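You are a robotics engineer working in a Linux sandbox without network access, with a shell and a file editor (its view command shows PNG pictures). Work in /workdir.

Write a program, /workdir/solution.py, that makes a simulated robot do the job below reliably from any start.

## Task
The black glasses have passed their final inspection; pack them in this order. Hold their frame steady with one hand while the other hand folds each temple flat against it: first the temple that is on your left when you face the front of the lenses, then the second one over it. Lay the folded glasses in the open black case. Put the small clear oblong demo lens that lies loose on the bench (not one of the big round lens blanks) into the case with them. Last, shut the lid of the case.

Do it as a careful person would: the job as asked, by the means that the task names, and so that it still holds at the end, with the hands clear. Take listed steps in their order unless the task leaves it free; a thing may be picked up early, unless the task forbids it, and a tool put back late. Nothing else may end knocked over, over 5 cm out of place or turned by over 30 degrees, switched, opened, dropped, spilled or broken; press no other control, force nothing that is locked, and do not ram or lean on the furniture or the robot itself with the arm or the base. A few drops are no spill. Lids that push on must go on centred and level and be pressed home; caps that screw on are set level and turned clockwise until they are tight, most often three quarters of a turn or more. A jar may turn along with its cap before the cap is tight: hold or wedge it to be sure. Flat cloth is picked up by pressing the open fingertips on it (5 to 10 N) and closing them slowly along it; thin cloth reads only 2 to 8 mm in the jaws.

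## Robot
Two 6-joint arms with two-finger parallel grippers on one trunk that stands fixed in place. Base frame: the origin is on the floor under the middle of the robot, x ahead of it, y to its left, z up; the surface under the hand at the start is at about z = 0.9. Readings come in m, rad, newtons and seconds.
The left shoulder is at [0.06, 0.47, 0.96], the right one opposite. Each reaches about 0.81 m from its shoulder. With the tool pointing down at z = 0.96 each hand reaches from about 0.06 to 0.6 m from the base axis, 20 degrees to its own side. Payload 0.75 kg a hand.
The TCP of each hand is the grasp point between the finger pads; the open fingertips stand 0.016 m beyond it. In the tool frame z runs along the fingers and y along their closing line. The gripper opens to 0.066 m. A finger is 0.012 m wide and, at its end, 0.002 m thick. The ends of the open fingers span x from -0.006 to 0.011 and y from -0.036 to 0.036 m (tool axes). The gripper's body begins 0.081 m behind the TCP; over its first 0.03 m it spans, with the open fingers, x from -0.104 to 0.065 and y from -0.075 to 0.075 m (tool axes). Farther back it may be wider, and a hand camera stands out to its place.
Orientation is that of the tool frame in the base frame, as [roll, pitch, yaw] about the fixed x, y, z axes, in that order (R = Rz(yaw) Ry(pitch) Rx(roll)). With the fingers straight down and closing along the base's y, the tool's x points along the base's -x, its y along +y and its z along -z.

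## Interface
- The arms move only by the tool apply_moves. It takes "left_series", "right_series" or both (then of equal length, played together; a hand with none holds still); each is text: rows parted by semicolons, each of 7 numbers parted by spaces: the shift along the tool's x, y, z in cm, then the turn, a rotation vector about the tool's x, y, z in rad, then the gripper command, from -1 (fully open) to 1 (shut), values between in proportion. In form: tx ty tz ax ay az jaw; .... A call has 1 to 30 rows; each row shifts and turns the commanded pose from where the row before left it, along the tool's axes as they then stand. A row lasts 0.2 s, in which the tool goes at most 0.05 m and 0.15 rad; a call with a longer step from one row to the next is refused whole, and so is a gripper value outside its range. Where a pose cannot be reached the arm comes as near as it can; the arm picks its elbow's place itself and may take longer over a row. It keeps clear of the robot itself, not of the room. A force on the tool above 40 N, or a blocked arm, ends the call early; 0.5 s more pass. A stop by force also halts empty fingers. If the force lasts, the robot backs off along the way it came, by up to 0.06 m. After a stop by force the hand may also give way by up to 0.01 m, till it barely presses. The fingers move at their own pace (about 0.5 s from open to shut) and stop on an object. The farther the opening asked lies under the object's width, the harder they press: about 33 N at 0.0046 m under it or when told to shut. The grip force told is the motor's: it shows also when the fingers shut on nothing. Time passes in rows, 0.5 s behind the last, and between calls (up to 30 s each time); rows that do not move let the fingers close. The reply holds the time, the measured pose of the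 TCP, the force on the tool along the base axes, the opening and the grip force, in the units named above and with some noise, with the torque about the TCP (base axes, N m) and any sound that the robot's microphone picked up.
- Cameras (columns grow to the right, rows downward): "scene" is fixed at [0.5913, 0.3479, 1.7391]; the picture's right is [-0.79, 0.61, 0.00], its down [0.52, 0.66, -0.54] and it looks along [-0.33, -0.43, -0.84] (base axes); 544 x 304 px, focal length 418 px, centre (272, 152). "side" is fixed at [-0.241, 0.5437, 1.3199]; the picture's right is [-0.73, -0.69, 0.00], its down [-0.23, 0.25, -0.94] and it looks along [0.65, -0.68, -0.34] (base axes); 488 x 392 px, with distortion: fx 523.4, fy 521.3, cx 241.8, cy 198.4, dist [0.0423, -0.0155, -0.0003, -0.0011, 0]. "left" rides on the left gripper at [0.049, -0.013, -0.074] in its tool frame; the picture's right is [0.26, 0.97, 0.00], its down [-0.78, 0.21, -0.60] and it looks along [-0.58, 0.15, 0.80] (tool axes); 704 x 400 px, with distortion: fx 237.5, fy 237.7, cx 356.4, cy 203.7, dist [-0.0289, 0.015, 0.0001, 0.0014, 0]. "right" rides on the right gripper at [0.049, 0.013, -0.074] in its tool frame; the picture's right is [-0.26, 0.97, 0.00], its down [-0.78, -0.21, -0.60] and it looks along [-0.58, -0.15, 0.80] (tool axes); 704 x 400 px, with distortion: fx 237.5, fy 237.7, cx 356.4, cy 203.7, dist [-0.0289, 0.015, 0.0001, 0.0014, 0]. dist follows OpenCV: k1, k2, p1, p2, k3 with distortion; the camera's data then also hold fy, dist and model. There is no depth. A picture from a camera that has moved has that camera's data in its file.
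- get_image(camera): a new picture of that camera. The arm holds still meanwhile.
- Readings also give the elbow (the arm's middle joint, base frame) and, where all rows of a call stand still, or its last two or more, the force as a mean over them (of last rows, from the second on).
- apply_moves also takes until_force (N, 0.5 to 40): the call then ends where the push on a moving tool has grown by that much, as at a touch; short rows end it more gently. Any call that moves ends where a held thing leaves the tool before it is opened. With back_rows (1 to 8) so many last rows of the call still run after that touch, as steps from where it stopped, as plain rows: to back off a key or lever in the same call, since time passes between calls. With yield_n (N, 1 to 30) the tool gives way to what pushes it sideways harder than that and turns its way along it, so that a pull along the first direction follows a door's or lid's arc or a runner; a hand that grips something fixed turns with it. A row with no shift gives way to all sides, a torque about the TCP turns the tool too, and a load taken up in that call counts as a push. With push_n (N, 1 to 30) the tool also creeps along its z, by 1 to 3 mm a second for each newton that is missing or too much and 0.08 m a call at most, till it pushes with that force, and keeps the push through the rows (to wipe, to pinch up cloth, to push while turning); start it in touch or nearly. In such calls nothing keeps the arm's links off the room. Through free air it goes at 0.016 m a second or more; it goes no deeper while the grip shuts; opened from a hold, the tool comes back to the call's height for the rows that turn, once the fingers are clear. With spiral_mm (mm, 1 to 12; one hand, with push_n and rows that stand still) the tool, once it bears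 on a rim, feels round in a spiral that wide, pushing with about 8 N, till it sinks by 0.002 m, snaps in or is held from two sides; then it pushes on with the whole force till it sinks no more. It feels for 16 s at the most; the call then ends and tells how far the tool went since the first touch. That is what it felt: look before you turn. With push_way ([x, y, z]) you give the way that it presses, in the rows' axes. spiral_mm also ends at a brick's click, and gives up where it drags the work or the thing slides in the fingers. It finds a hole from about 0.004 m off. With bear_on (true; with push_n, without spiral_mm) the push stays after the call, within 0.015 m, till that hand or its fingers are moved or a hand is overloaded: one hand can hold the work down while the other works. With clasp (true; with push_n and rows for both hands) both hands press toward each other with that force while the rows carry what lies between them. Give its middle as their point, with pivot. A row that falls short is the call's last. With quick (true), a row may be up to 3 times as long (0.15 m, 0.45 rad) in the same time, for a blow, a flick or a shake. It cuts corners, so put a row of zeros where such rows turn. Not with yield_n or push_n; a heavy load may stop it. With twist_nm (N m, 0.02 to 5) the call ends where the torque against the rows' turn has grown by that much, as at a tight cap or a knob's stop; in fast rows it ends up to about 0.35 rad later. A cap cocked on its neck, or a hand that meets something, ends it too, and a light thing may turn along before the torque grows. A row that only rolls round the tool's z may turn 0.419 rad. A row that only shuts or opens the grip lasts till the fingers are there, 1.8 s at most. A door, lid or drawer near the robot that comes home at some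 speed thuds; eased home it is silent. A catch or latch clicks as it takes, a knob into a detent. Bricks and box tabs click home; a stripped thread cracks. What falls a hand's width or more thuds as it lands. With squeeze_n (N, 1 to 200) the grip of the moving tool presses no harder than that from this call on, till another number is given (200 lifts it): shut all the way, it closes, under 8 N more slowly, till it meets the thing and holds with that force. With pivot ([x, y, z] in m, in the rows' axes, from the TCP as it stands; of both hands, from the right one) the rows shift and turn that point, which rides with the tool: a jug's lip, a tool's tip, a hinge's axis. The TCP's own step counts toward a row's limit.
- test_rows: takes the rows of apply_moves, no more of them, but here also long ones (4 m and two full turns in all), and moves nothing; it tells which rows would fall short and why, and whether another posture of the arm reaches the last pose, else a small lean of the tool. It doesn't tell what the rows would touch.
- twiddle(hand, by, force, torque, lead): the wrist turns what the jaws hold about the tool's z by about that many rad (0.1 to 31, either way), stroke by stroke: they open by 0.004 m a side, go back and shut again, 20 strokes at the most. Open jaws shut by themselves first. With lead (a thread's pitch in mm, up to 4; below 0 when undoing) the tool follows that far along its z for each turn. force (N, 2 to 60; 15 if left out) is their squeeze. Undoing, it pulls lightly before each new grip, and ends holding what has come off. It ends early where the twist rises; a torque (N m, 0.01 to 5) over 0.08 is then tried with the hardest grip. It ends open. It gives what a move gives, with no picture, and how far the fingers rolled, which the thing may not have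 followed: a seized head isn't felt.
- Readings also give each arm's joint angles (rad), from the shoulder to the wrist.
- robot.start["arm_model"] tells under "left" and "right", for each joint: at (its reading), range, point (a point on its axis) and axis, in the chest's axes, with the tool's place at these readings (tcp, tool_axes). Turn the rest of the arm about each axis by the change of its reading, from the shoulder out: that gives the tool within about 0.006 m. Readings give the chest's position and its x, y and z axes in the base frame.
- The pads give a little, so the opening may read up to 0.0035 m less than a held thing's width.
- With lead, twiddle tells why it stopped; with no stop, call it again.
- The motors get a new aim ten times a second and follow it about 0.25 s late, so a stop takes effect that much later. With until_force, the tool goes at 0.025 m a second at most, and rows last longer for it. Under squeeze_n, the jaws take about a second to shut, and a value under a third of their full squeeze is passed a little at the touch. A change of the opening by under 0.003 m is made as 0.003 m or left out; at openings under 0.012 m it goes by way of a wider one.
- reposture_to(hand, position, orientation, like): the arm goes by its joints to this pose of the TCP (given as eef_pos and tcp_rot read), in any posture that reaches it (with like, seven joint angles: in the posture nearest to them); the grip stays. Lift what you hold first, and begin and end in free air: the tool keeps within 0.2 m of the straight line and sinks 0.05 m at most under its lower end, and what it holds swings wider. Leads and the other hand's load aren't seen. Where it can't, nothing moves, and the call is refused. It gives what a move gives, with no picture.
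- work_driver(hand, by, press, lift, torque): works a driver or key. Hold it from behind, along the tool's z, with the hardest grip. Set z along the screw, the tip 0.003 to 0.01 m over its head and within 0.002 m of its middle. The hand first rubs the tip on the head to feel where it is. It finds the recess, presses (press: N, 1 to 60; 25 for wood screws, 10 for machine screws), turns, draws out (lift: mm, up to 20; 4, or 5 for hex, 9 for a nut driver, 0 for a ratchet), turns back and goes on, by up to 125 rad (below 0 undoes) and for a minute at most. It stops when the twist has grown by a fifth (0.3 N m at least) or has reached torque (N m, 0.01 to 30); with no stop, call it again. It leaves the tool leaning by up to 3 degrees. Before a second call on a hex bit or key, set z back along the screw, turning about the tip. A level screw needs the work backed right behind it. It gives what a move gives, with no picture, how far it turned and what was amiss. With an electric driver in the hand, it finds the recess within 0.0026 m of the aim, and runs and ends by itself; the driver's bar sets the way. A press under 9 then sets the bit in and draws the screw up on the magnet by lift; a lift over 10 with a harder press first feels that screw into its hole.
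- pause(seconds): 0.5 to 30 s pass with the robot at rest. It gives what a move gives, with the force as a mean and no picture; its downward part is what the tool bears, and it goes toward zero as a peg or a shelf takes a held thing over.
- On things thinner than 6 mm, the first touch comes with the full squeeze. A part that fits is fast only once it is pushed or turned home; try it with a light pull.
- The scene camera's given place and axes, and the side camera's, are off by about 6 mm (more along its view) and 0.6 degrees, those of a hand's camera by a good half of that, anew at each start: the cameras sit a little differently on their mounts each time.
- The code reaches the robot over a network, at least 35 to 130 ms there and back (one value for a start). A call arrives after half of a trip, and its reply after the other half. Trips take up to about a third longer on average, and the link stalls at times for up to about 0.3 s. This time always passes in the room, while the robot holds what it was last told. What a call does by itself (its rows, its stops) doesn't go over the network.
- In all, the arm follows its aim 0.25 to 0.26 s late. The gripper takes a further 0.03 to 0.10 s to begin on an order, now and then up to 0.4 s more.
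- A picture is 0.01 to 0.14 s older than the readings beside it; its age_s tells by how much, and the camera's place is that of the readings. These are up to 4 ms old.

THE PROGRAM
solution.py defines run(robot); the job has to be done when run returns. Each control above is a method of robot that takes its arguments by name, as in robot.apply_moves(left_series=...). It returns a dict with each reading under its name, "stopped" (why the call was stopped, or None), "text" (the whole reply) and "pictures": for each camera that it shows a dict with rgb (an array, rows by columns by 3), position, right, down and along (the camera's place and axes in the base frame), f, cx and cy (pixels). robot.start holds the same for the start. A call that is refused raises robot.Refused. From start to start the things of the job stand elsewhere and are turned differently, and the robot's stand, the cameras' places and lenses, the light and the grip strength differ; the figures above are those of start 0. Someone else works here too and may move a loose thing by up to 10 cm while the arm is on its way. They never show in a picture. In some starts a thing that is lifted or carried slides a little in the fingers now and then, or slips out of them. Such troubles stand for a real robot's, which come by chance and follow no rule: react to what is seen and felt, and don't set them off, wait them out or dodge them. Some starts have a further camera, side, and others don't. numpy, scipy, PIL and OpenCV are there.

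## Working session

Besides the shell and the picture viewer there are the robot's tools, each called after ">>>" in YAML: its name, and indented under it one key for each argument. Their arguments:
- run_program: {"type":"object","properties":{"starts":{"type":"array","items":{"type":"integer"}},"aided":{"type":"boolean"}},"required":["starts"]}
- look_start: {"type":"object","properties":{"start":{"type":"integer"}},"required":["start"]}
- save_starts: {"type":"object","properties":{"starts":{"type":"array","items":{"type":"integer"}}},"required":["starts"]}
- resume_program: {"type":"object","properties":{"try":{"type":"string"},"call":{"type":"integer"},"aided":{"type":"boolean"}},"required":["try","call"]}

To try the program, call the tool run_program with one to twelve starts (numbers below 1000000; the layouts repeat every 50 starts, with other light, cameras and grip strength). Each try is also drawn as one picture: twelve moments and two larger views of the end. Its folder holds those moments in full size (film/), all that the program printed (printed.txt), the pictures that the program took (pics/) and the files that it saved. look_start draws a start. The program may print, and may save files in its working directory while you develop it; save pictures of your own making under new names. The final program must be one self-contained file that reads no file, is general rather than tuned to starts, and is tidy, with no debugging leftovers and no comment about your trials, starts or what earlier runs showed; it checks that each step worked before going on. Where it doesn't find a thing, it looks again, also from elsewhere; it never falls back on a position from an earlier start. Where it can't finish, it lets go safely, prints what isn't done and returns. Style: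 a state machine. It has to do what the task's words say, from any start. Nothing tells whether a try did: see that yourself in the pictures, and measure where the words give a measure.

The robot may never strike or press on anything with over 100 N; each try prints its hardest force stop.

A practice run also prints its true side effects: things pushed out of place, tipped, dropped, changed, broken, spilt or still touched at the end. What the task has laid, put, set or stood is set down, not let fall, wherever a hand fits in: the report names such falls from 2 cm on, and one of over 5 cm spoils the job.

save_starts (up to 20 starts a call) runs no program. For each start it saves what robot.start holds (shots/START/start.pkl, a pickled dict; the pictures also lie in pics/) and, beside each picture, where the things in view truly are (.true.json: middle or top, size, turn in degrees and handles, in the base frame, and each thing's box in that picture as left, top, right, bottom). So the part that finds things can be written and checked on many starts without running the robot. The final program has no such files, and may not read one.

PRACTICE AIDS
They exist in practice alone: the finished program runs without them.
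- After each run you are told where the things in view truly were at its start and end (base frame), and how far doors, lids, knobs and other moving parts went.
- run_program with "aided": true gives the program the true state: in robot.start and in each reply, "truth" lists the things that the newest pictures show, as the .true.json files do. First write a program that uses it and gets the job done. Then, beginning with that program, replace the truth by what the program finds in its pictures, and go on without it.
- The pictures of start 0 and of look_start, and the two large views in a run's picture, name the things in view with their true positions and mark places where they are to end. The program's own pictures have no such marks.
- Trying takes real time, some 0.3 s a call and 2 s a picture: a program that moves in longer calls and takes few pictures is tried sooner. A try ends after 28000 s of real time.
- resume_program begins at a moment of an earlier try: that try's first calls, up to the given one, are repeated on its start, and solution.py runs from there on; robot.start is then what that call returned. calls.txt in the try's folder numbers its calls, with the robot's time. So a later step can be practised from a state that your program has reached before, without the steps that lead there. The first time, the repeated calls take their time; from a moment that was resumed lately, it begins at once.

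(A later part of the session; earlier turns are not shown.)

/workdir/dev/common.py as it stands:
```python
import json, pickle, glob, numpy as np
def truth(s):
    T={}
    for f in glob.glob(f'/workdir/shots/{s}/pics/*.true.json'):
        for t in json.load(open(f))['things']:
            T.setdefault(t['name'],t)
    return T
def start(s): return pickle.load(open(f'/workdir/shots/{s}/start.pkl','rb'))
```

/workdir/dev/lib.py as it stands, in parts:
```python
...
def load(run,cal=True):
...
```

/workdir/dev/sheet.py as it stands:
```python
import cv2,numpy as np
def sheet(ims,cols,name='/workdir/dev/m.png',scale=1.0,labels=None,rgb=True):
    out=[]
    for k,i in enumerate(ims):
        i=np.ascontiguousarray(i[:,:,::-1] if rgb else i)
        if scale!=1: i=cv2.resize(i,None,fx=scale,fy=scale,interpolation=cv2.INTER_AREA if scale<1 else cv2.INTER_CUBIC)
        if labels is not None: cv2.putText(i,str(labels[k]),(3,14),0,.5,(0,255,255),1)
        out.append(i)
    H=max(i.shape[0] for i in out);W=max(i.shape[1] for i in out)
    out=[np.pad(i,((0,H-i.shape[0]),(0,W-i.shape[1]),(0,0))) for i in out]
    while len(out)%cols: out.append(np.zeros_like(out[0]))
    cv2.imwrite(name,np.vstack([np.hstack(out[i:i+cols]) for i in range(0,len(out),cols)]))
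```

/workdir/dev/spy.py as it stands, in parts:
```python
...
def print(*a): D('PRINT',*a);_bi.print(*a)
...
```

>>> run_program:
  starts: [68,69,70,71,72,73,75,76,77,79]
  aided: true

```text
start 68: the program ran to its end; ended at 350 s after 196 calls; force stops 0; side effects: none; picture: runs/031_start68/film.png
truly, at the start (base frame, m): glasses middle [0.358, -0.014, 0.918], turned -87.0 degrees; left temple middle [0.425, 0.06, 0.907], turned to 0.0 degrees (shut 0.0, open 89.0); right temple middle [0.433, -0.08, 0.907], turned to 0.0 degrees (shut 0.0, open 89.0); black glasses case top [0.493, 0.163, 0.903], turned 49.0 degrees; demo lens middle [0.483, -0.188, 0.902], turned -157.0 degrees; glasses case middle [0.492, 0.164, 0.915], turned 49.0 degrees; black case lid middle [0.435, 0.214, 0.946], turned to 138.0 degrees (shut 0.0, open 138.0); spray button middle [0.67, 0.114, 0.982], slid to -0.0 (shut 0.0, open 0.005); lens spray middle [0.67, 0.114, 0.938], turned -90.0 degrees
truly, at the end (base frame, m): glasses middle [0.498, 0.156, 0.921], turned 48.0 degrees; left temple middle [0.489, 0.162, 0.91], turned to 89.0 degrees (shut 0.0, open 89.0); right temple middle [0.489, 0.168, 0.91], turned to 85.2 degrees (shut 0.0, open 89.0); black glasses case top [0.492, 0.164, 0.903], turned 49.0 degrees; demo lens middle [0.478, 0.175, 0.91], turned 50.0 degrees; glasses case middle [0.491, 0.165, 0.915], turned 49.0 degrees; black case lid middle [0.492, 0.165, 0.944], turned to 0.2 degrees (shut 0.0, open 138.0); lens cloth middle [0.462, -0.575, 0.901], its own corners [[0.45, -0.501, 0.903], [0.398, -0.615, 0.902], [0.473, -0.647, 0.903], [0.523, -0.534, 0.9]], 97% lying open; order card middle [0.641, -0.467, 1.148], turned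 -89.0 degrees; used lens block middle [0.534, -0.605, 0.904], turned -90.0 degrees
truly, parts that move: left temple turns from 0 (shut) to 89 (open) degrees: 0 at the start, 0 to 89 on the way, 89 at the end; right temple turns from 0 (shut) to 89 (open) degrees: 0 at the start, 0 to 85.2 on the way, 85.2 at the end; black case lid turns from 0 (shut) to 138 (open) degrees: 138 at the start, 0.2 to 138 on the way, 0.2 at the end; spray button slides from 0 (shut) to 5 (open) mm: -0 at the start, -0 to -0 on the way, -0 at the end; pliers handle turns from 0 (shut) to 30 (open) degrees: 0 at the start, 0 to 0 on the way, 0 at the end
TAKE_LENS: lost track of the demo lens: not seen in place
The glasses and the lens are packed.

start 69: the program ran to its end; ended at 318 s after 169 calls; force stops 0; side effects: none; picture: runs/031_start69/film.png
truly, at the start (base frame, m): glasses middle [0.296, -0.111, 0.918], turned -79.0 degrees; left temple middle [0.353, -0.029, 0.907], turned to 0.0 degrees (shut 0.0, open 89.0); right temple middle [0.379, -0.167, 0.907], turned to 0.0 degrees (shut 0.0, open 89.0); black glasses case top [0.45, 0.189, 0.903], turned -26.0 degrees; demo lens middle [0.373, -0.2, 0.902], turned -30.0 degrees; glasses case middle [0.451, 0.19, 0.915], turned -26.0 degrees; black case lid middle [0.484, 0.258, 0.946], turned to 138.0 degrees (shut 0.0, open 138.0); spray button middle [0.57, 0.014, 0.982], slid to -0.0 (shut 0.0, open 0.005); lens envelope middle [0.548, -0.078, 0.9], turned -92.0 degrees; lens envelope middle [0.547, -0.17, 0.9], turned -91.0 degrees; lens spray middle [0.57, 0.014, 0.938], turned -90.0 degrees; lid middle [0.656, -0.05, 1.037], turned -82.0 degrees; rinse bottle middle [0.656, -0.05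, 0.97], turned -82.0 degrees; precision screwdriver middle [0.609, -0.028, 0.904], turned -29.0 degrees
truly, at the end (base frame, m): glasses middle [0.449, 0.177, 0.921], turned -25.0 degrees; left temple middle [0.452, 0.188, 0.91], turned to 88.9 degrees (shut 0.0, open 89.0); right temple middle [0.458, 0.19, 0.91], turned to 84.5 degrees (shut 0.0, open 89.0); black glasses case top [0.452, 0.184, 0.903], turned -27.0 degrees; demo lens middle [0.461, 0.2, 0.911], turned 155.0 degrees; glasses case middle [0.453, 0.185, 0.915], turned -27.0 degrees; black case lid middle [0.453, 0.185, 0.944], turned to 0.2 degrees (shut 0.0, open 138.0); paper towel middle [0.467, 0.541, 0.902], its own corners [[0.383, 0.653, 0.904], [0.374, 0.435, 0.901], [0.55, 0.427, 0.9], [0.56, 0.646, 0.9]], 100% lying open; order card middle [0.541, -0.567, 1.148], turned -89.0 degrees; lens cloth middle [0.362, -0.675, 0.901], its own corners [[0.35, -0.601, 0.903], [0.298, -0.715, 0.902], [0.373, -0.747, 0.903], [0.423, -0.634, 0.9]], 97% lying open; lens envelope middle [0.547, -0.17, 0.9], turned -91.0 degrees; edger window middle [0.621, 0.547, 1.207], slid to -0.0 (shut 0.0, open 0.2); backing strip middle [0.634, -0.296, 0.9], turned -94.0 degrees; pliers handle middle [0.639, -0.295, 0.905], turned to 0.0 degrees (shut 0.0, open 30.0)
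truly, parts that move: left temple turns from 0 (shut) to 89 (open) degrees: 0 at the start, 0 to 89 on the way, 88.9 at the end; right temple turns from 0 (shut) to 89 (open) degrees: 0 at the start, 0 to 84.5 on the way, 84.5 at the end; black case lid turns from 0 (shut) to 138 (open) degrees: 138 at the start, 0.2 to 138 on the way, 0.2 at the end; spray button slides from 0 (shut) to 5 (open) mm: -0 at the start, -0 to -0 on the way, -0 at the end; pliers handle turns from 0 (shut) to 30 (open) degrees: 0 at the start, 0 to 0 on the way, 0 at the end; edger window slides from 0 (shut) to 200 (open) mm: -0 at the start, -0 to -0 on the way, -0 at the end
The glasses and the lens are packed.

start 70: the program ran to its end; ended at 350 s after 197 calls; force stops 0; side effects: none; picture: runs/031_start70/film.png
truly, at the start (base frame, m): glasses middle [0.371, -0.027, 0.918], turned -46.0 degrees; left temple middle [0.374, 0.073, 0.907], turned to 0.0 degrees (shut 0.0, open 89.0); right temple middle [0.471, -0.029, 0.907], turned to 0.0 degrees (shut 0.0, open 89.0); black glasses case top [0.512, 0.16, 0.903], turned 169.0 degrees; demo lens middle [0.43, -0.227, 0.902], turned -114.0 degrees; glasses case middle [0.512, 0.158, 0.915], turned 169.0 degrees; black case lid middle [0.498, 0.084, 0.946], turned to 138.0 degrees (shut 0.0, open 138.0); spray button middle [0.62, 0.064, 0.982], slid to -0.0 (shut 0.0, open 0.005); lens spray middle [0.62, 0.064, 0.938], turned -90.0 degrees; lens envelope middle [0.597, -0.12, 0.9], turned -92.0 degrees; lens envelope middle [0.598, -0.028, 0.9], turned -92.0 degrees
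truly, at the end (base frame, m): glasses middle [0.513, 0.146, 0.921], turned -8.0 degrees; left temple middle [0.513, 0.156, 0.91], turned to 89.0 degrees (shut 0.0, open 89.0); right temple middle [0.518, 0.16, 0.91], turned to 85.1 degrees (shut 0.0, open 89.0); black glasses case top [0.512, 0.162, 0.903], turned 172.0 degrees; demo lens middle [0.518, 0.173, 0.91], turned -5.0 degrees; glasses case middle [0.512, 0.16, 0.915], turned 172.0 degrees; black case lid middle [0.512, 0.161, 0.944], turned to 0.2 degrees (shut 0.0, open 138.0); lens cloth middle [0.412, -0.625, 0.901], its own corners [[0.4, -0.551, 0.903], [0.348, -0.665, 0.902], [0.423, -0.697, 0.903], [0.472, -0.584, 0.9]], 97% lying open; order card middle [0.591, -0.517, 1.148], turned -89.0 degrees; paper towel middle [0.517, 0.59, 0.902], its own corners [[0.433, 0.703, 0.904], [0.424, 0.485, 0.901], [0.601, 0.477, 0.9], [0.61, 0.696, 0.9]], 100% lying open; used lens block middle [0.484, -0.655, 0.904], turned -90.0 degrees
truly, parts that move: left temple turns from 0 (shut) to 89 (open) degrees: 0 at the start, 0 to 89 on the way, 89 at the end; right temple turns from 0 (shut) to 89 (open) degrees: 0 at the start, 0 to 85.2 on the way, 85.1 at the end; black case lid turns from 0 (shut) to 138 (open) degrees: 138 at the start, 0.2 to 138 on the way, 0.2 at the end; spray button slides from 0 (shut) to 5 (open) mm: -0 at the start, -0 to -0 on the way, -0 at the end; pliers handle turns from 0 (shut) to 30 (open) degrees: 0 at the start, 0 to 0 on the way, 0 at the end
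The glasses and the lens are packed.

start 71: the program ran to its end; ended at 308 s after 176 calls; force stops 0; side effects: none; picture: runs/031_start71/film.png
truly, at the start (base frame, m): glasses middle [0.398, 0.06, 0.918], turned -104.0 degrees; left temple middle [0.484, 0.111, 0.907], turned to 0.0 degrees (shut 0.0, open 89.0); right temple middle [0.451, -0.025, 0.907], turned to 0.0 degrees (shut 0.0, open 89.0); black glasses case top [0.45, 0.264, 0.903], turned -19.0 degrees; demo lens middle [0.476, -0.222, 0.902], turned -162.0 degrees; glasses case middle [0.45, 0.266, 0.915], turned -19.0 degrees; black case lid middle [0.475, 0.337, 0.946], turned to 138.0 degrees (shut 0.0, open 138.0); lens cloth middle [0.412, -0.525, 0.901], its own corners [[0.4, -0.451, 0.903], [0.348, -0.565, 0.902], [0.423, -0.597, 0.903], [0.473, -0.484, 0.9]], 97% lying open; order card middle [0.591, -0.417, 1.148], turned -89.0 degrees; used lens block middle [0.484, -0.555, 0.904], turned -90.0 degrees; spray button middle [0.62, 0.164, 0.982], slid to -0.0 (shut 0.0, open 0.005); lens spray middle [0.62, 0.164, 0.938], turned -90.0 degrees; lens envelope middle [0.598, 0.072, 0.9], turned -92.0 degrees
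truly, at the end (base frame, m): glasses middle [0.453, 0.273, 0.921], turned 162.0 degrees; left temple middle [0.451, 0.263, 0.91], turned to 89.0 degrees (shut 0.0, open 89.0); right temple middle [0.446, 0.26, 0.91], turned to 85.2 degrees (shut 0.0, open 89.0); black glasses case top [0.449, 0.262, 0.903], turned -19.0 degrees; demo lens middle [0.449, 0.247, 0.911], turned -20.0 degrees; glasses case middle [0.449, 0.263, 0.915], turned -19.0 degrees; black case lid middle [0.449, 0.263, 0.944], turned to -0.0 degrees (shut 0.0, open 138.0); lens cloth middle [0.412, -0.525, 0.901], its own corners [[0.4, -0.451, 0.903], [0.348, -0.565, 0.902], [0.423, -0.597, 0.903], [0.473, -0.484, 0.9]], 97% lying open; order card middle [0.591, -0.417, 1.148], turned -89.0 degrees; used lens block middle [0.484, -0.555, 0.904], turned -90.0 degrees; spray button middle [0.62, 0.164, 0.982], slid to -0.0 (shut 0.0, open 0.005)
truly, parts that move: left temple turns from 0 (shut) to 89 (open) degrees: 0 at the start, 0 to 89 on the way, 89 at the end; right temple turns from 0 (shut) to 89 (open) degrees: 0 at the start, 0 to 85.2 on the way, 85.2 at the end; black case lid turns from 0 (shut) to 138 (open) degrees: 138 at the start, -0 to 138 on the way, -0 at the end; spray button slides from 0 (shut) to 5 (open) mm: -0 at the start, -0 to -0 on the way, -0 at the end; pliers handle turns from 0 (shut) to 30 (open) degrees: 0 at the start, 0 to 0 on the way, 0 at the end; edger window slides from 0 (shut) to 200 (open) mm: -0 at the start, -0 to -0 on the way, -0 at the end
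STOW_LENS: a move was cut short: stopped in row 4 (left hand): the held thing left the tool; the commanded pose is now the measured one
RECOVER: lost track of the demo lens: slipped out of the fingers
The glasses and the lens are packed.

start 72: the program ran to its end; ended at 297 s after 180 calls; force stops 0; side effects: none; picture: runs/031_start72/film.png
truly, at the start (base frame, m): glasses middle [0.305, -0.062, 0.918], turned -101.0 degrees; left temple middle [0.389, -0.008, 0.907], turned to 0.0 degrees (shut 0.0, open 89.0); right temple middle [0.361, -0.145, 0.907], turned to 0.0 degrees (shut 0.0, open 89.0); black glasses case top [0.411, 0.161, 0.903], turned -164.0 degrees; demo lens middle [0.364, -0.3, 0.902], turned 118.0 degrees; glasses case middle [0.411, 0.159, 0.915], turned -164.0 degrees; black case lid middle [0.432, 0.087, 0.946], turned to 138.0 degrees (shut 0.0, open 138.0); spray button middle [0.57, 0.014, 0.982], slid to -0.0 (shut 0.0, open 0.005); lens envelope middle [0.548, -0.078, 0.9], turned -92.0 degrees; lens envelope middle [0.547, -0.17, 0.9], turned -91.0 degrees; lens spray middle [0.57, 0.014, 0.938], turned -90.0 degrees; lid middle [0.656, -0.05, 1.037], turned -82.0 degrees; rinse bottle middle [0.656, -0.05, 0.97], turned -82.0 degrees; precision screwdriver middle [0.609, -0.028, 0.904], turned -29.0 degrees
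truly, at the end (base frame, m): glasses middle [0.41, 0.17, 0.921], turned -166.0 degrees; left temple middle [0.414, 0.16, 0.91], turned to 89.0 degrees (shut 0.0, open 89.0); right temple middle [0.411, 0.155, 0.91], turned to 85.2 degrees (shut 0.0, open 89.0); black glasses case top [0.41, 0.163, 0.903], turned -165.0 degrees; demo lens middle [0.415, 0.145, 0.911], turned -165.0 degrees; glasses case middle [0.411, 0.161, 0.915], turned -165.0 degrees; black case lid middle [0.41, 0.162, 0.944], turned to 0.2 degrees (shut 0.0, open 138.0); paper towel middle [0.467, 0.541, 0.902], its own corners [[0.383, 0.653, 0.904], [0.374, 0.435, 0.901], [0.55, 0.427, 0.9], [0.56, 0.646, 0.9]], 100% lying open; order card middle [0.541, -0.567, 1.148], turned -89.0 degrees; lens cloth middle [0.362, -0.675, 0.901], its own corners [[0.35, -0.601, 0.903], [0.298, -0.715, 0.902], [0.373, -0.747, 0.903], [0.423, -0.634, 0.9]], 97% lying open; lens envelope middle [0.547, -0.17, 0.9], turned -91.0 degrees; used lens block middle [0.434, -0.705, 0.904], turned -90.0 degrees; edger window middle [0.621, 0.547, 1.207], slid to -0.0 (shut 0.0, open 0.2); backing strip middle [0.634, -0.296, 0.9], turned -94.0 degrees; pliers handle middle [0.639, -0.295, 0.905], turned to 0.0 degrees (shut 0.0, open 30.0)
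truly, parts that move: left temple turns from 0 (shut) to 89 (open) degrees: 0 at the start, 0 to 89 on the way, 89 at the end; right temple turns from 0 (shut) to 89 (open) degrees: 0 at the start, 0 to 85.2 on the way, 85.2 at the end; black case lid turns from 0 (shut) to 138 (open) degrees: 138 at the start, 0.2 to 138 on the way, 0.2 at the end; spray button slides from 0 (shut) to 5 (open) mm: -0 at the start, -0 to -0 on the way, -0 at the end; pliers handle turns from 0 (shut) to 30 (open) degrees: 0 at the start, 0 to 0 on the way, 0 at the end; edger window slides from 0 (shut) to 200 (open) mm: -0 at the start, -0 to -0 on the way, -0 at the end
The glasses and the lens are packed.

start 73: the program ran to its end; ended at 368 s after 205 calls; force stops 0; side effects: none; picture: runs/031_start73/film.png
truly, at the start (base frame, m): glasses middle [0.32, -0.09, 0.918], turned -60.0 degrees; left temple middle [0.347, 0.006, 0.907], turned to 0.0 degrees (shut 0.0, open 89.0); right temple middle [0.416, -0.116, 0.907], turned to 0.0 degrees (shut 0.0, open 89.0); black glasses case top [0.418, 0.188, 0.903], turned -138.0 degrees; demo lens middle [0.384, -0.231, 0.902], turned 85.0 degrees; glasses case middle [0.419, 0.187, 0.915], turned -138.0 degrees; black case lid middle [0.469, 0.13, 0.946], turned to 138.0 degrees (shut 0.0, open 138.0); order card middle [0.541, -0.467, 1.148], turned -89.0 degrees; lens cloth middle [0.362, -0.575, 0.901], its own corners [[0.35, -0.501, 0.903], [0.298, -0.615, 0.902], [0.373, -0.647, 0.903], [0.423, -0.534, 0.9]], 97% lying open; used lens block middle [0.434, -0.605, 0.904], turned -90.0 degrees; spray button middle [0.57, 0.114, 0.982], slid to -0.0 (shut 0.0, open 0.005); lens spray middle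 [0.57, 0.114, 0.938], turned -90.0 degrees; lens envelope middle [0.548, 0.022, 0.9], turned -92.0 degrees; lid middle [0.656, 0.05, 1.037], turned -82.0 degrees; lens envelope middle [0.547, -0.07, 0.9], turned -91.0 degrees; precision screwdriver middle [0.609, 0.072, 0.904], turned -29.0 degrees
truly, at the end (base frame, m): glasses middle [0.405, 0.196, 0.921], turned -138.0 degrees; left temple middle [0.413, 0.19, 0.91], turned to 89.0 degrees (shut 0.0, open 89.0); right temple middle [0.413, 0.184, 0.91], turned to 85.2 degrees (shut 0.0, open 89.0); black glasses case top [0.412, 0.193, 0.903], turned -138.0 degrees; demo lens middle [0.425, 0.179, 0.911], turned 44.0 degrees; glasses case middle [0.413, 0.192, 0.915], turned -138.0 degrees; black case lid middle [0.413, 0.192, 0.944], turned to 0.2 degrees (shut 0.0, open 138.0); lens cloth middle [0.362, -0.575, 0.901], its own corners [[0.35, -0.501, 0.903], [0.298, -0.615, 0.902], [0.373, -0.647, 0.903], [0.423, -0.534, 0.9]], 97% lying open; order card middle [0.541, -0.467, 1.148], turned -89.0 degrees; used lens block middle [0.434, -0.605, 0.904], turned -90.0 degrees; spray button middle [0.57, 0.114, 0.982], slid to -0.0 (shut 0.0, open 0.005); lens spray middle [0.57, 0.114, 0.938], turned -90.0 degrees
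truly, parts that move: left temple turns from 0 (shut) to 89 (open) degrees: 0 at the start, 0 to 89 on the way, 89 at the end; right temple turns from 0 (shut) to 89 (open) degrees: 0 at the start, 0 to 85.2 on the way, 85.2 at the end; black case lid turns from 0 (shut) to 138 (open) degrees: 138 at the start, 0.2 to 138 on the way, 0.2 at the end; spray button slides from 0 (shut) to 5 (open) mm: -0 at the start, -0 to -0 on the way, -0 at the end; pliers handle turns from 0 (shut) to 30 (open) degrees: 0 at the start, 0 to 0 on the way, 0 at the end
The glasses and the lens are packed.

start 75: the program ran to its end; ended at 313 s after 181 calls; force stops 0; side effects: none; picture: runs/031_start75/film.png
truly, at the start (base frame, m): glasses middle [0.317, -0.029, 0.918], turned -123.0 degrees; left temple middle [0.415, -0.01, 0.907], turned to 0.0 degrees (shut 0.0, open 89.0); right temple middle [0.338, -0.127, 0.907], turned to 0.0 degrees (shut 0.0, open 89.0); black glasses case top [0.442, 0.23, 0.903], turned 153.0 degrees; demo lens middle [0.363, -0.247, 0.902], turned 89.0 degrees; glasses case middle [0.441, 0.229, 0.915], turned 153.0 degrees; black case lid middle [0.406, 0.161, 0.946], turned to 138.0 degrees (shut 0.0, open 138.0); order card middle [0.541, -0.517, 1.148], turned -89.0 degrees; lens cloth middle [0.362, -0.625, 0.901], its own corners [[0.35, -0.551, 0.903], [0.298, -0.665, 0.902], [0.373, -0.697, 0.903], [0.423, -0.584, 0.9]], 97% lying open; spray button middle [0.57, 0.064, 0.982], slid to -0.0 (shut 0.0, open 0.005); lens spray middle [0.57, 0.064, 0.938], turned -90.0 degrees; lens envelope middle [0.548, -0.028, 0.9], turned -92.0 degrees; lid middle [0.656, 0.0, 1.037], turned -82.0 degrees
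truly, at the end (base frame, m): glasses middle [0.446, 0.242, 0.921], turned 151.0 degrees; left temple middle [0.442, 0.232, 0.91], turned to 89.0 degrees (shut 0.0, open 89.0); right temple middle [0.436, 0.23, 0.91], turned to 85.1 degrees (shut 0.0, open 89.0); black glasses case top [0.44, 0.23, 0.903], turned 153.0 degrees; demo lens middle [0.437, 0.218, 0.911], turned -27.0 degrees; glasses case middle [0.439, 0.229, 0.915], turned 153.0 degrees; black case lid middle [0.44, 0.229, 0.944], turned to 0.2 degrees (shut 0.0, open 138.0); order card middle [0.541, -0.517, 1.148], turned -89.0 degrees; lens cloth middle [0.362, -0.625, 0.901], its own corners [[0.35, -0.551, 0.903], [0.298, -0.665, 0.902], [0.373, -0.697, 0.903], [0.423, -0.584, 0.9]], 97% lying open; paper towel middle [0.467, 0.591, 0.902], its own corners [[0.383, 0.703, 0.904], [0.374, 0.485, 0.901], [0.55, 0.477, 0.9], [0.56, 0.696, 0.9]], 100% lying open; used lens block middle [0.434, -0.655, 0.904], turned -90.0 degrees; lens envelope middle [0.547, -0.12, 0.9], turned -91.0 degrees
truly, parts that move: left temple turns from 0 (shut) to 89 (open) degrees: 0 at the start, 0 to 89 on the way, 89 at the end; right temple turns from 0 (shut) to 89 (open) degrees: 0 at the start, 0 to 85.4 on the way, 85.1 at the end; black case lid turns from 0 (shut) to 138 (open) degrees: 138 at the start, 0.2 to 138 on the way, 0.2 at the end; spray button slides from 0 (shut) to 5 (open) mm: -0 at the start, -0 to -0 on the way, -0 at the end; pliers handle turns from 0 (shut) to 30 (open) degrees: 0 at the start, 0 to 0 on the way, 0 at the end; edger window slides from 0 (shut) to 200 (open) mm: -0 at the start, -0 to -0 on the way, -0 at the end
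The glasses and the lens are packed.

start 76: the program ran to its end; ended at 393 s after 217 calls; force stops 0; side effects: none; picture: runs/031_start76/film.png
truly, at the start (base frame, m): glasses middle [0.385, -0.068, 0.918], turned -91.0 degrees; left temple middle [0.457, 0.001, 0.907], turned to 0.0 degrees (shut 0.0, open 89.0); right temple middle [0.455, -0.139, 0.907], turned to 0.0 degrees (shut 0.0, open 89.0); black glasses case top [0.431, 0.128, 0.903], turned -144.0 degrees; demo lens middle [0.466, -0.188, 0.902], turned -22.0 degrees; glasses case middle [0.432, 0.127, 0.915], turned -144.0 degrees; black case lid middle [0.477, 0.066, 0.946], turned to 138.0 degrees (shut 0.0, open 138.0); spray button middle [0.62, 0.064, 0.982], slid to -0.0 (shut 0.0, open 0.005); lens spray middle [0.62, 0.064, 0.938], turned -90.0 degrees; lens envelope middle [0.597, -0.12, 0.9], turned -92.0 degrees; lens envelope middle [0.598, -0.028, 0.9], turned -92.0 degrees
truly, at the end (base frame, m): glasses middle [0.42, 0.134, 0.921], turned -144.0 degrees; left temple middle [0.428, 0.127, 0.91], turned to 89.0 degrees (shut 0.0, open 89.0); right temple middle [0.427, 0.121, 0.91], turned to 85.2 degrees (shut 0.0, open 89.0); black glasses case top [0.427, 0.13, 0.903], turned -143.0 degrees; demo lens middle [0.437, 0.114, 0.911], turned 36.0 degrees; glasses case middle [0.428, 0.129, 0.915], turned -143.0 degrees; black case lid middle [0.428, 0.13, 0.944], turned to -0.0 degrees (shut 0.0, open 138.0); lens cloth middle [0.412, -0.625, 0.901], its own corners [[0.4, -0.551, 0.903], [0.348, -0.665, 0.902], [0.423, -0.697, 0.903], [0.472, -0.584, 0.9]], 97% lying open; order card middle [0.591, -0.517, 1.148], turned -89.0 degrees; paper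 towel middle [0.517, 0.59, 0.902], its own corners [[0.433, 0.703, 0.904], [0.424, 0.485, 0.901], [0.601, 0.477, 0.9], [0.61, 0.696, 0.9]], 100% lying open
truly, parts that move: left temple turns from 0 (shut) to 89 (open) degrees: 0 at the start, 0 to 89 on the way, 89 at the end; right temple turns from 0 (shut) to 89 (open) degrees: 0 at the start, 0 to 85.2 on the way, 85.2 at the end; black case lid turns from 0 (shut) to 138 (open) degrees: 138 at the start, -0 to 138 on the way, -0 at the end; spray button slides from 0 (shut) to 5 (open) mm: -0 at the start, -0 to -0 on the way, -0 at the end; pliers handle turns from 0 (shut) to 30 (open) degrees: 0 at the start, 0 to 0 on the way, 0 at the end
The glasses and the lens are packed.

start 77: the program ran to its end; ended at 343 s after 202 calls; force stops 0; side effects: none; picture: runs/031_start77/film.png
truly, at the start (base frame, m): glasses middle [0.412, -0.075, 0.918], turned -97.0 degrees; left temple middle [0.491, -0.014, 0.907], turned to 0.0 degrees (shut 0.0, open 89.0); right temple middle [0.475, -0.153, 0.907], turned to 0.0 degrees (shut 0.0, open 89.0); black glasses case top [0.465, 0.168, 0.903], turned -30.0 degrees; demo lens middle [0.489, -0.303, 0.902], turned -17.0 degrees; glasses case middle [0.466, 0.169, 0.915], turned -30.0 degrees; black case lid middle [0.503, 0.235, 0.946], turned to 138.0 degrees (shut 0.0, open 138.0)
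truly, at the end (base frame, m): glasses middle [0.466, 0.172, 0.921], turned 151.0 degrees; left temple middle [0.463, 0.161, 0.91], turned to 89.0 degrees (shut 0.0, open 89.0); right temple middle [0.457, 0.16, 0.91], turned to 85.2 degrees (shut 0.0, open 89.0); black glasses case top [0.463, 0.163, 0.903], turned -29.0 degrees; demo lens middle [0.455, 0.152, 0.912], turned 152.0 degrees; glasses case middle [0.464, 0.164, 0.915], turned -29.0 degrees; black case lid middle [0.464, 0.164, 0.944], turned to 0.2 degrees (shut 0.0, open 138.0); lens cloth middle [0.462, -0.625, 0.901], its own corners [[0.45, -0.551, 0.903], [0.398, -0.665, 0.902], [0.473, -0.697, 0.903], [0.522, -0.584, 0.9]], 97% lying open; paper towel middle [0.567, 0.59, 0.902], its own corners [[0.483, 0.703, 0.904], [0.474, 0.485, 0.901], [0.651, 0.477, 0.9], [0.66, 0.696, 0.9]], 100% lying open; order card middle [0.641, -0.517, 1.148], turned -89.0 degrees
truly, parts that move: left temple turns from 0 (shut) to 89 (open) degrees: 0 at the start, 0 to 89 on the way, 89 at the end; right temple turns from 0 (shut) to 89 (open) degrees: 0 at the start, 0 to 85.2 on the way, 85.2 at the end; black case lid turns from 0 (shut) to 138 (open) degrees: 138 at the start, 0.2 to 138 on the way, 0.2 at the end; spray button slides from 0 (shut) to 5 (open) mm: -0 at the start, -0 to -0 on the way, -0 at the end; pliers handle turns from 0 (shut) to 30 (open) degrees: 0 at the start, 0 to 0 on the way, 0 at the end; edger window slides from 0 (shut) to 200 (open) mm: -0 at the start, -0 to -0 on the way, -0 at the end
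The glasses and the lens are packed.

start 79: the program ran to its end; ended at 363 s after 202 calls; force stops 0; side effects: none; picture: runs/031_start79/film.png
truly, at the start (base frame, m): glasses middle [0.364, -0.064, 0.918], turned -117.0 degrees; left temple middle [0.459, -0.034, 0.907], turned to 0.0 degrees (shut 0.0, open 89.0); right temple middle [0.395, -0.159, 0.907], turned to 0.0 degrees (shut 0.0, open 89.0); black glasses case top [0.442, 0.186, 0.903], turned 77.0 degrees; demo lens middle [0.437, -0.299, 0.902], turned -138.0 degrees; glasses case middle [0.44, 0.186, 0.915], turned 77.0 degrees; black case lid middle [0.367, 0.203, 0.946], turned to 138.0 degrees (shut 0.0, open 138.0); spray button middle [0.62, 0.064, 0.982], slid to -0.0 (shut 0.0, open 0.005); lens spray middle [0.62, 0.064, 0.938], turned -90.0 degrees; lens envelope middle [0.597, -0.12, 0.9], turned -91.0 degrees; lens envelope middle [0.598, -0.028, 0.9], turned -92.0 degrees; lid middle [0.706, 0.0, 1.037], turned -82.0 degrees
truly, at the end (base frame, m): glasses middle [0.456, 0.185, 0.921], turned 77.0 degrees; left temple middle [0.445, 0.185, 0.91], turned to 89.0 degrees (shut 0.0, open 89.0); right temple middle [0.442, 0.191, 0.91], turned to 85.2 degrees (shut 0.0, open 89.0); black glasses case top [0.446, 0.183, 0.903], turned 78.0 degrees; demo lens middle [0.429, 0.19, 0.911], turned -101.0 degrees; glasses case middle [0.445, 0.184, 0.915], turned 78.0 degrees; black case lid middle [0.445, 0.184, 0.944], turned to 0.2 degrees (shut 0.0, open 138.0); lens cloth middle [0.412, -0.625, 0.901], its own corners [[0.4, -0.551, 0.903], [0.348, -0.665, 0.902], [0.423, -0.697, 0.903], [0.473, -0.584, 0.9]], 97% lying open; order card middle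 [0.591, -0.517, 1.148], turned -89.0 degrees; paper towel middle [0.517, 0.591, 0.902], its own corners [[0.433, 0.703, 0.904], [0.424, 0.485, 0.901], [0.6, 0.477, 0.9], [0.61, 0.696, 0.9]], 100% lying open; used lens block middle [0.484, -0.655, 0.904], turned -90.0 degrees
truly, parts that move: left temple turns from 0 (shut) to 89 (open) degrees: 0 at the start, 0 to 89 on the way, 89 at the end; right temple turns from 0 (shut) to 89 (open) degrees: 0 at the start, 0 to 85.2 on the way, 85.2 at the end; black case lid turns from 0 (shut) to 138 (open) degrees: 138 at the start, 0.2 to 138 on the way, 0.2 at the end; spray button slides from 0 (shut) to 5 (open) mm: -0 at the start, -0 to -0 on the way, -0 at the end; pliers handle turns from 0 (shut) to 30 (open) degrees: 0 at the start, 0 to 0 on the way, 0 at the end; edger window slides from 0 (shut) to 200 (open) mm: -0 at the start, -0 to -0 on the way, -0 at the end
The glasses and the lens are packed.
```

```bash
cd /workdir/dev; cat > t_slips.py <<'E'
from lib import *
tot=0
for run in sorted(glob.glob('/workdir/runs/0[123]*')):
    if not os.path.exists(run+'/log.pkl'): continue
    L=pickle.load(open(run+'/log.pkl','rb'));log=L['log']
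    if not log or log[0][0]!=1: continue
    tot+=1
    for i,(n,name,k,r,T) in enumerate(log):
        if 'left the tool' in (r.get('stopped') or ''):
            side='left' if 'left hand' in r['stopped'] else 'right'
            w=log[i-1][3][side+'_gripper_width'];what='glasses' if w<.012 else 'demo lens'
            j=max(j for j in range(i) if log[j][3][side+'_gripper_width']>w+.008)
            P=np.array([log[m][3][side+'_eef_pos'] for m in range(j+1,i+1)]);path=norm(np.diff(P,axis=0),axis=1).sum()
            T2=log[min(i+6,len(log)-1)][4]
            print(os.path.basename(run),n,side,what,'held %.1fs path %.2f'%(r['time_s']-log[j+1][3]['time_s'],path),'z',r[side+'_eef_pos'][2],'lands',T2[what]['centre'],'tilt',T2[what]['tilt'],T2['left temple']['now'],T2['right temple']['now'])
print(tot)
E
python3 t_slips.py
```

```text
Traceback (most recent call last):
  File "/workdir/dev/t_slips.py", line 12, in <module>
    j=max(j for j in range(i) if log[j][3][side+'_gripper_width']>w+.008)
  File "/workdir/dev/t_slips.py", line 12, in <genexpr>
    j=max(j for j in range(i) if log[j][3][side+'_gripper_width']>w+.008)
                                 ~~~~~~~~~^^^^^^^^^^^^^^^^^^^^^^^
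KeyError: 'left_gripper_width'
```

```bash
cd /workdir/dev; sed -i "s/log=L\['log'\]$/log=[l for l in L['log'] if 'left_gripper_width' in l[3]]/" t_slips.py; python3 t_slips.py; grep -l "slipped" /workdir/runs/*/printed.txt | wc -l
```

```text
016_start1 527 left glasses held 2.9s path 0.03 z 0.9638 lands [0.402, 0.012, 0.918] tilt 0 89.0 85.2
017_start3 117 right demo lens held 4.9s path 0.25 z 0.993 lands [0.389, -0.133, 0.902] tilt 0 88.9 85.1
022_start5 265 right demo lens held 5.5s path 0.05 z 0.9577 lands [0.365, -0.015, 0.902] tilt 0 89.0 85.1
022_start5 350 left demo lens held 85.2s path 1.87 z 0.9876 lands [0.4, 0.154, 0.914] tilt 32 89.0 85.2
024_start18 136 left demo lens held 5.8s path 0.20 z 1.0659 lands [0.444, 0.026, 0.902] tilt 0 89.0 85.2
025_start28 93 right demo lens held 4.7s path 0.19 z 0.9817 lands [0.366, -0.094, 0.902] tilt 0 89.0 85.2
025_start28 129 left demo lens held 7.1s path 0.36 z 1.1065 lands [0.314, 0.174, 0.902] tilt 180 89.0 85.2
026_start32 97 right demo lens held 3.0s path 0.03 z 0.9495 lands [0.42, -0.188, 0.902] tilt 0 89.0 85.2
026_start35 96 right demo lens held 5.0s path 0.12 z 0.9713 lands [0.452, -0.124, 0.902] tilt 0 89.0 85.1
026_start38 57 left glasses held 2.9s path 0.03 z 0.9667 lands [0.405, -0.013, 0.918] tilt 0 0.1 0.4
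027_start27 40 left glasses held 5.9s path 0.09 z 0.9422 lands [0.403, -0.007, 0.918] tilt 0 1.8 0.5
027_start37 104 right demo lens held 8.3s path 0.32 z 0.9256 lands [0.334, 0.001, 0.902] tilt 0 89.0 85.1
028_start60 95 left glasses held 2.9s path 0.03 z 0.96 lands [0.304, -0.075, 0.918] tilt 0 89.0 85.2
029_start63 111 right demo lens held 7.5s path 0.37 z 0.9512 lands [0.326, 0.004, 0.902] tilt 0 89.0 85.2
031_start71 134 left demo lens held 17.7s path 0.55 z 0.9669 lands [0.451, 0.252, 0.912] tilt 22 89.0 85.2
87
13
```

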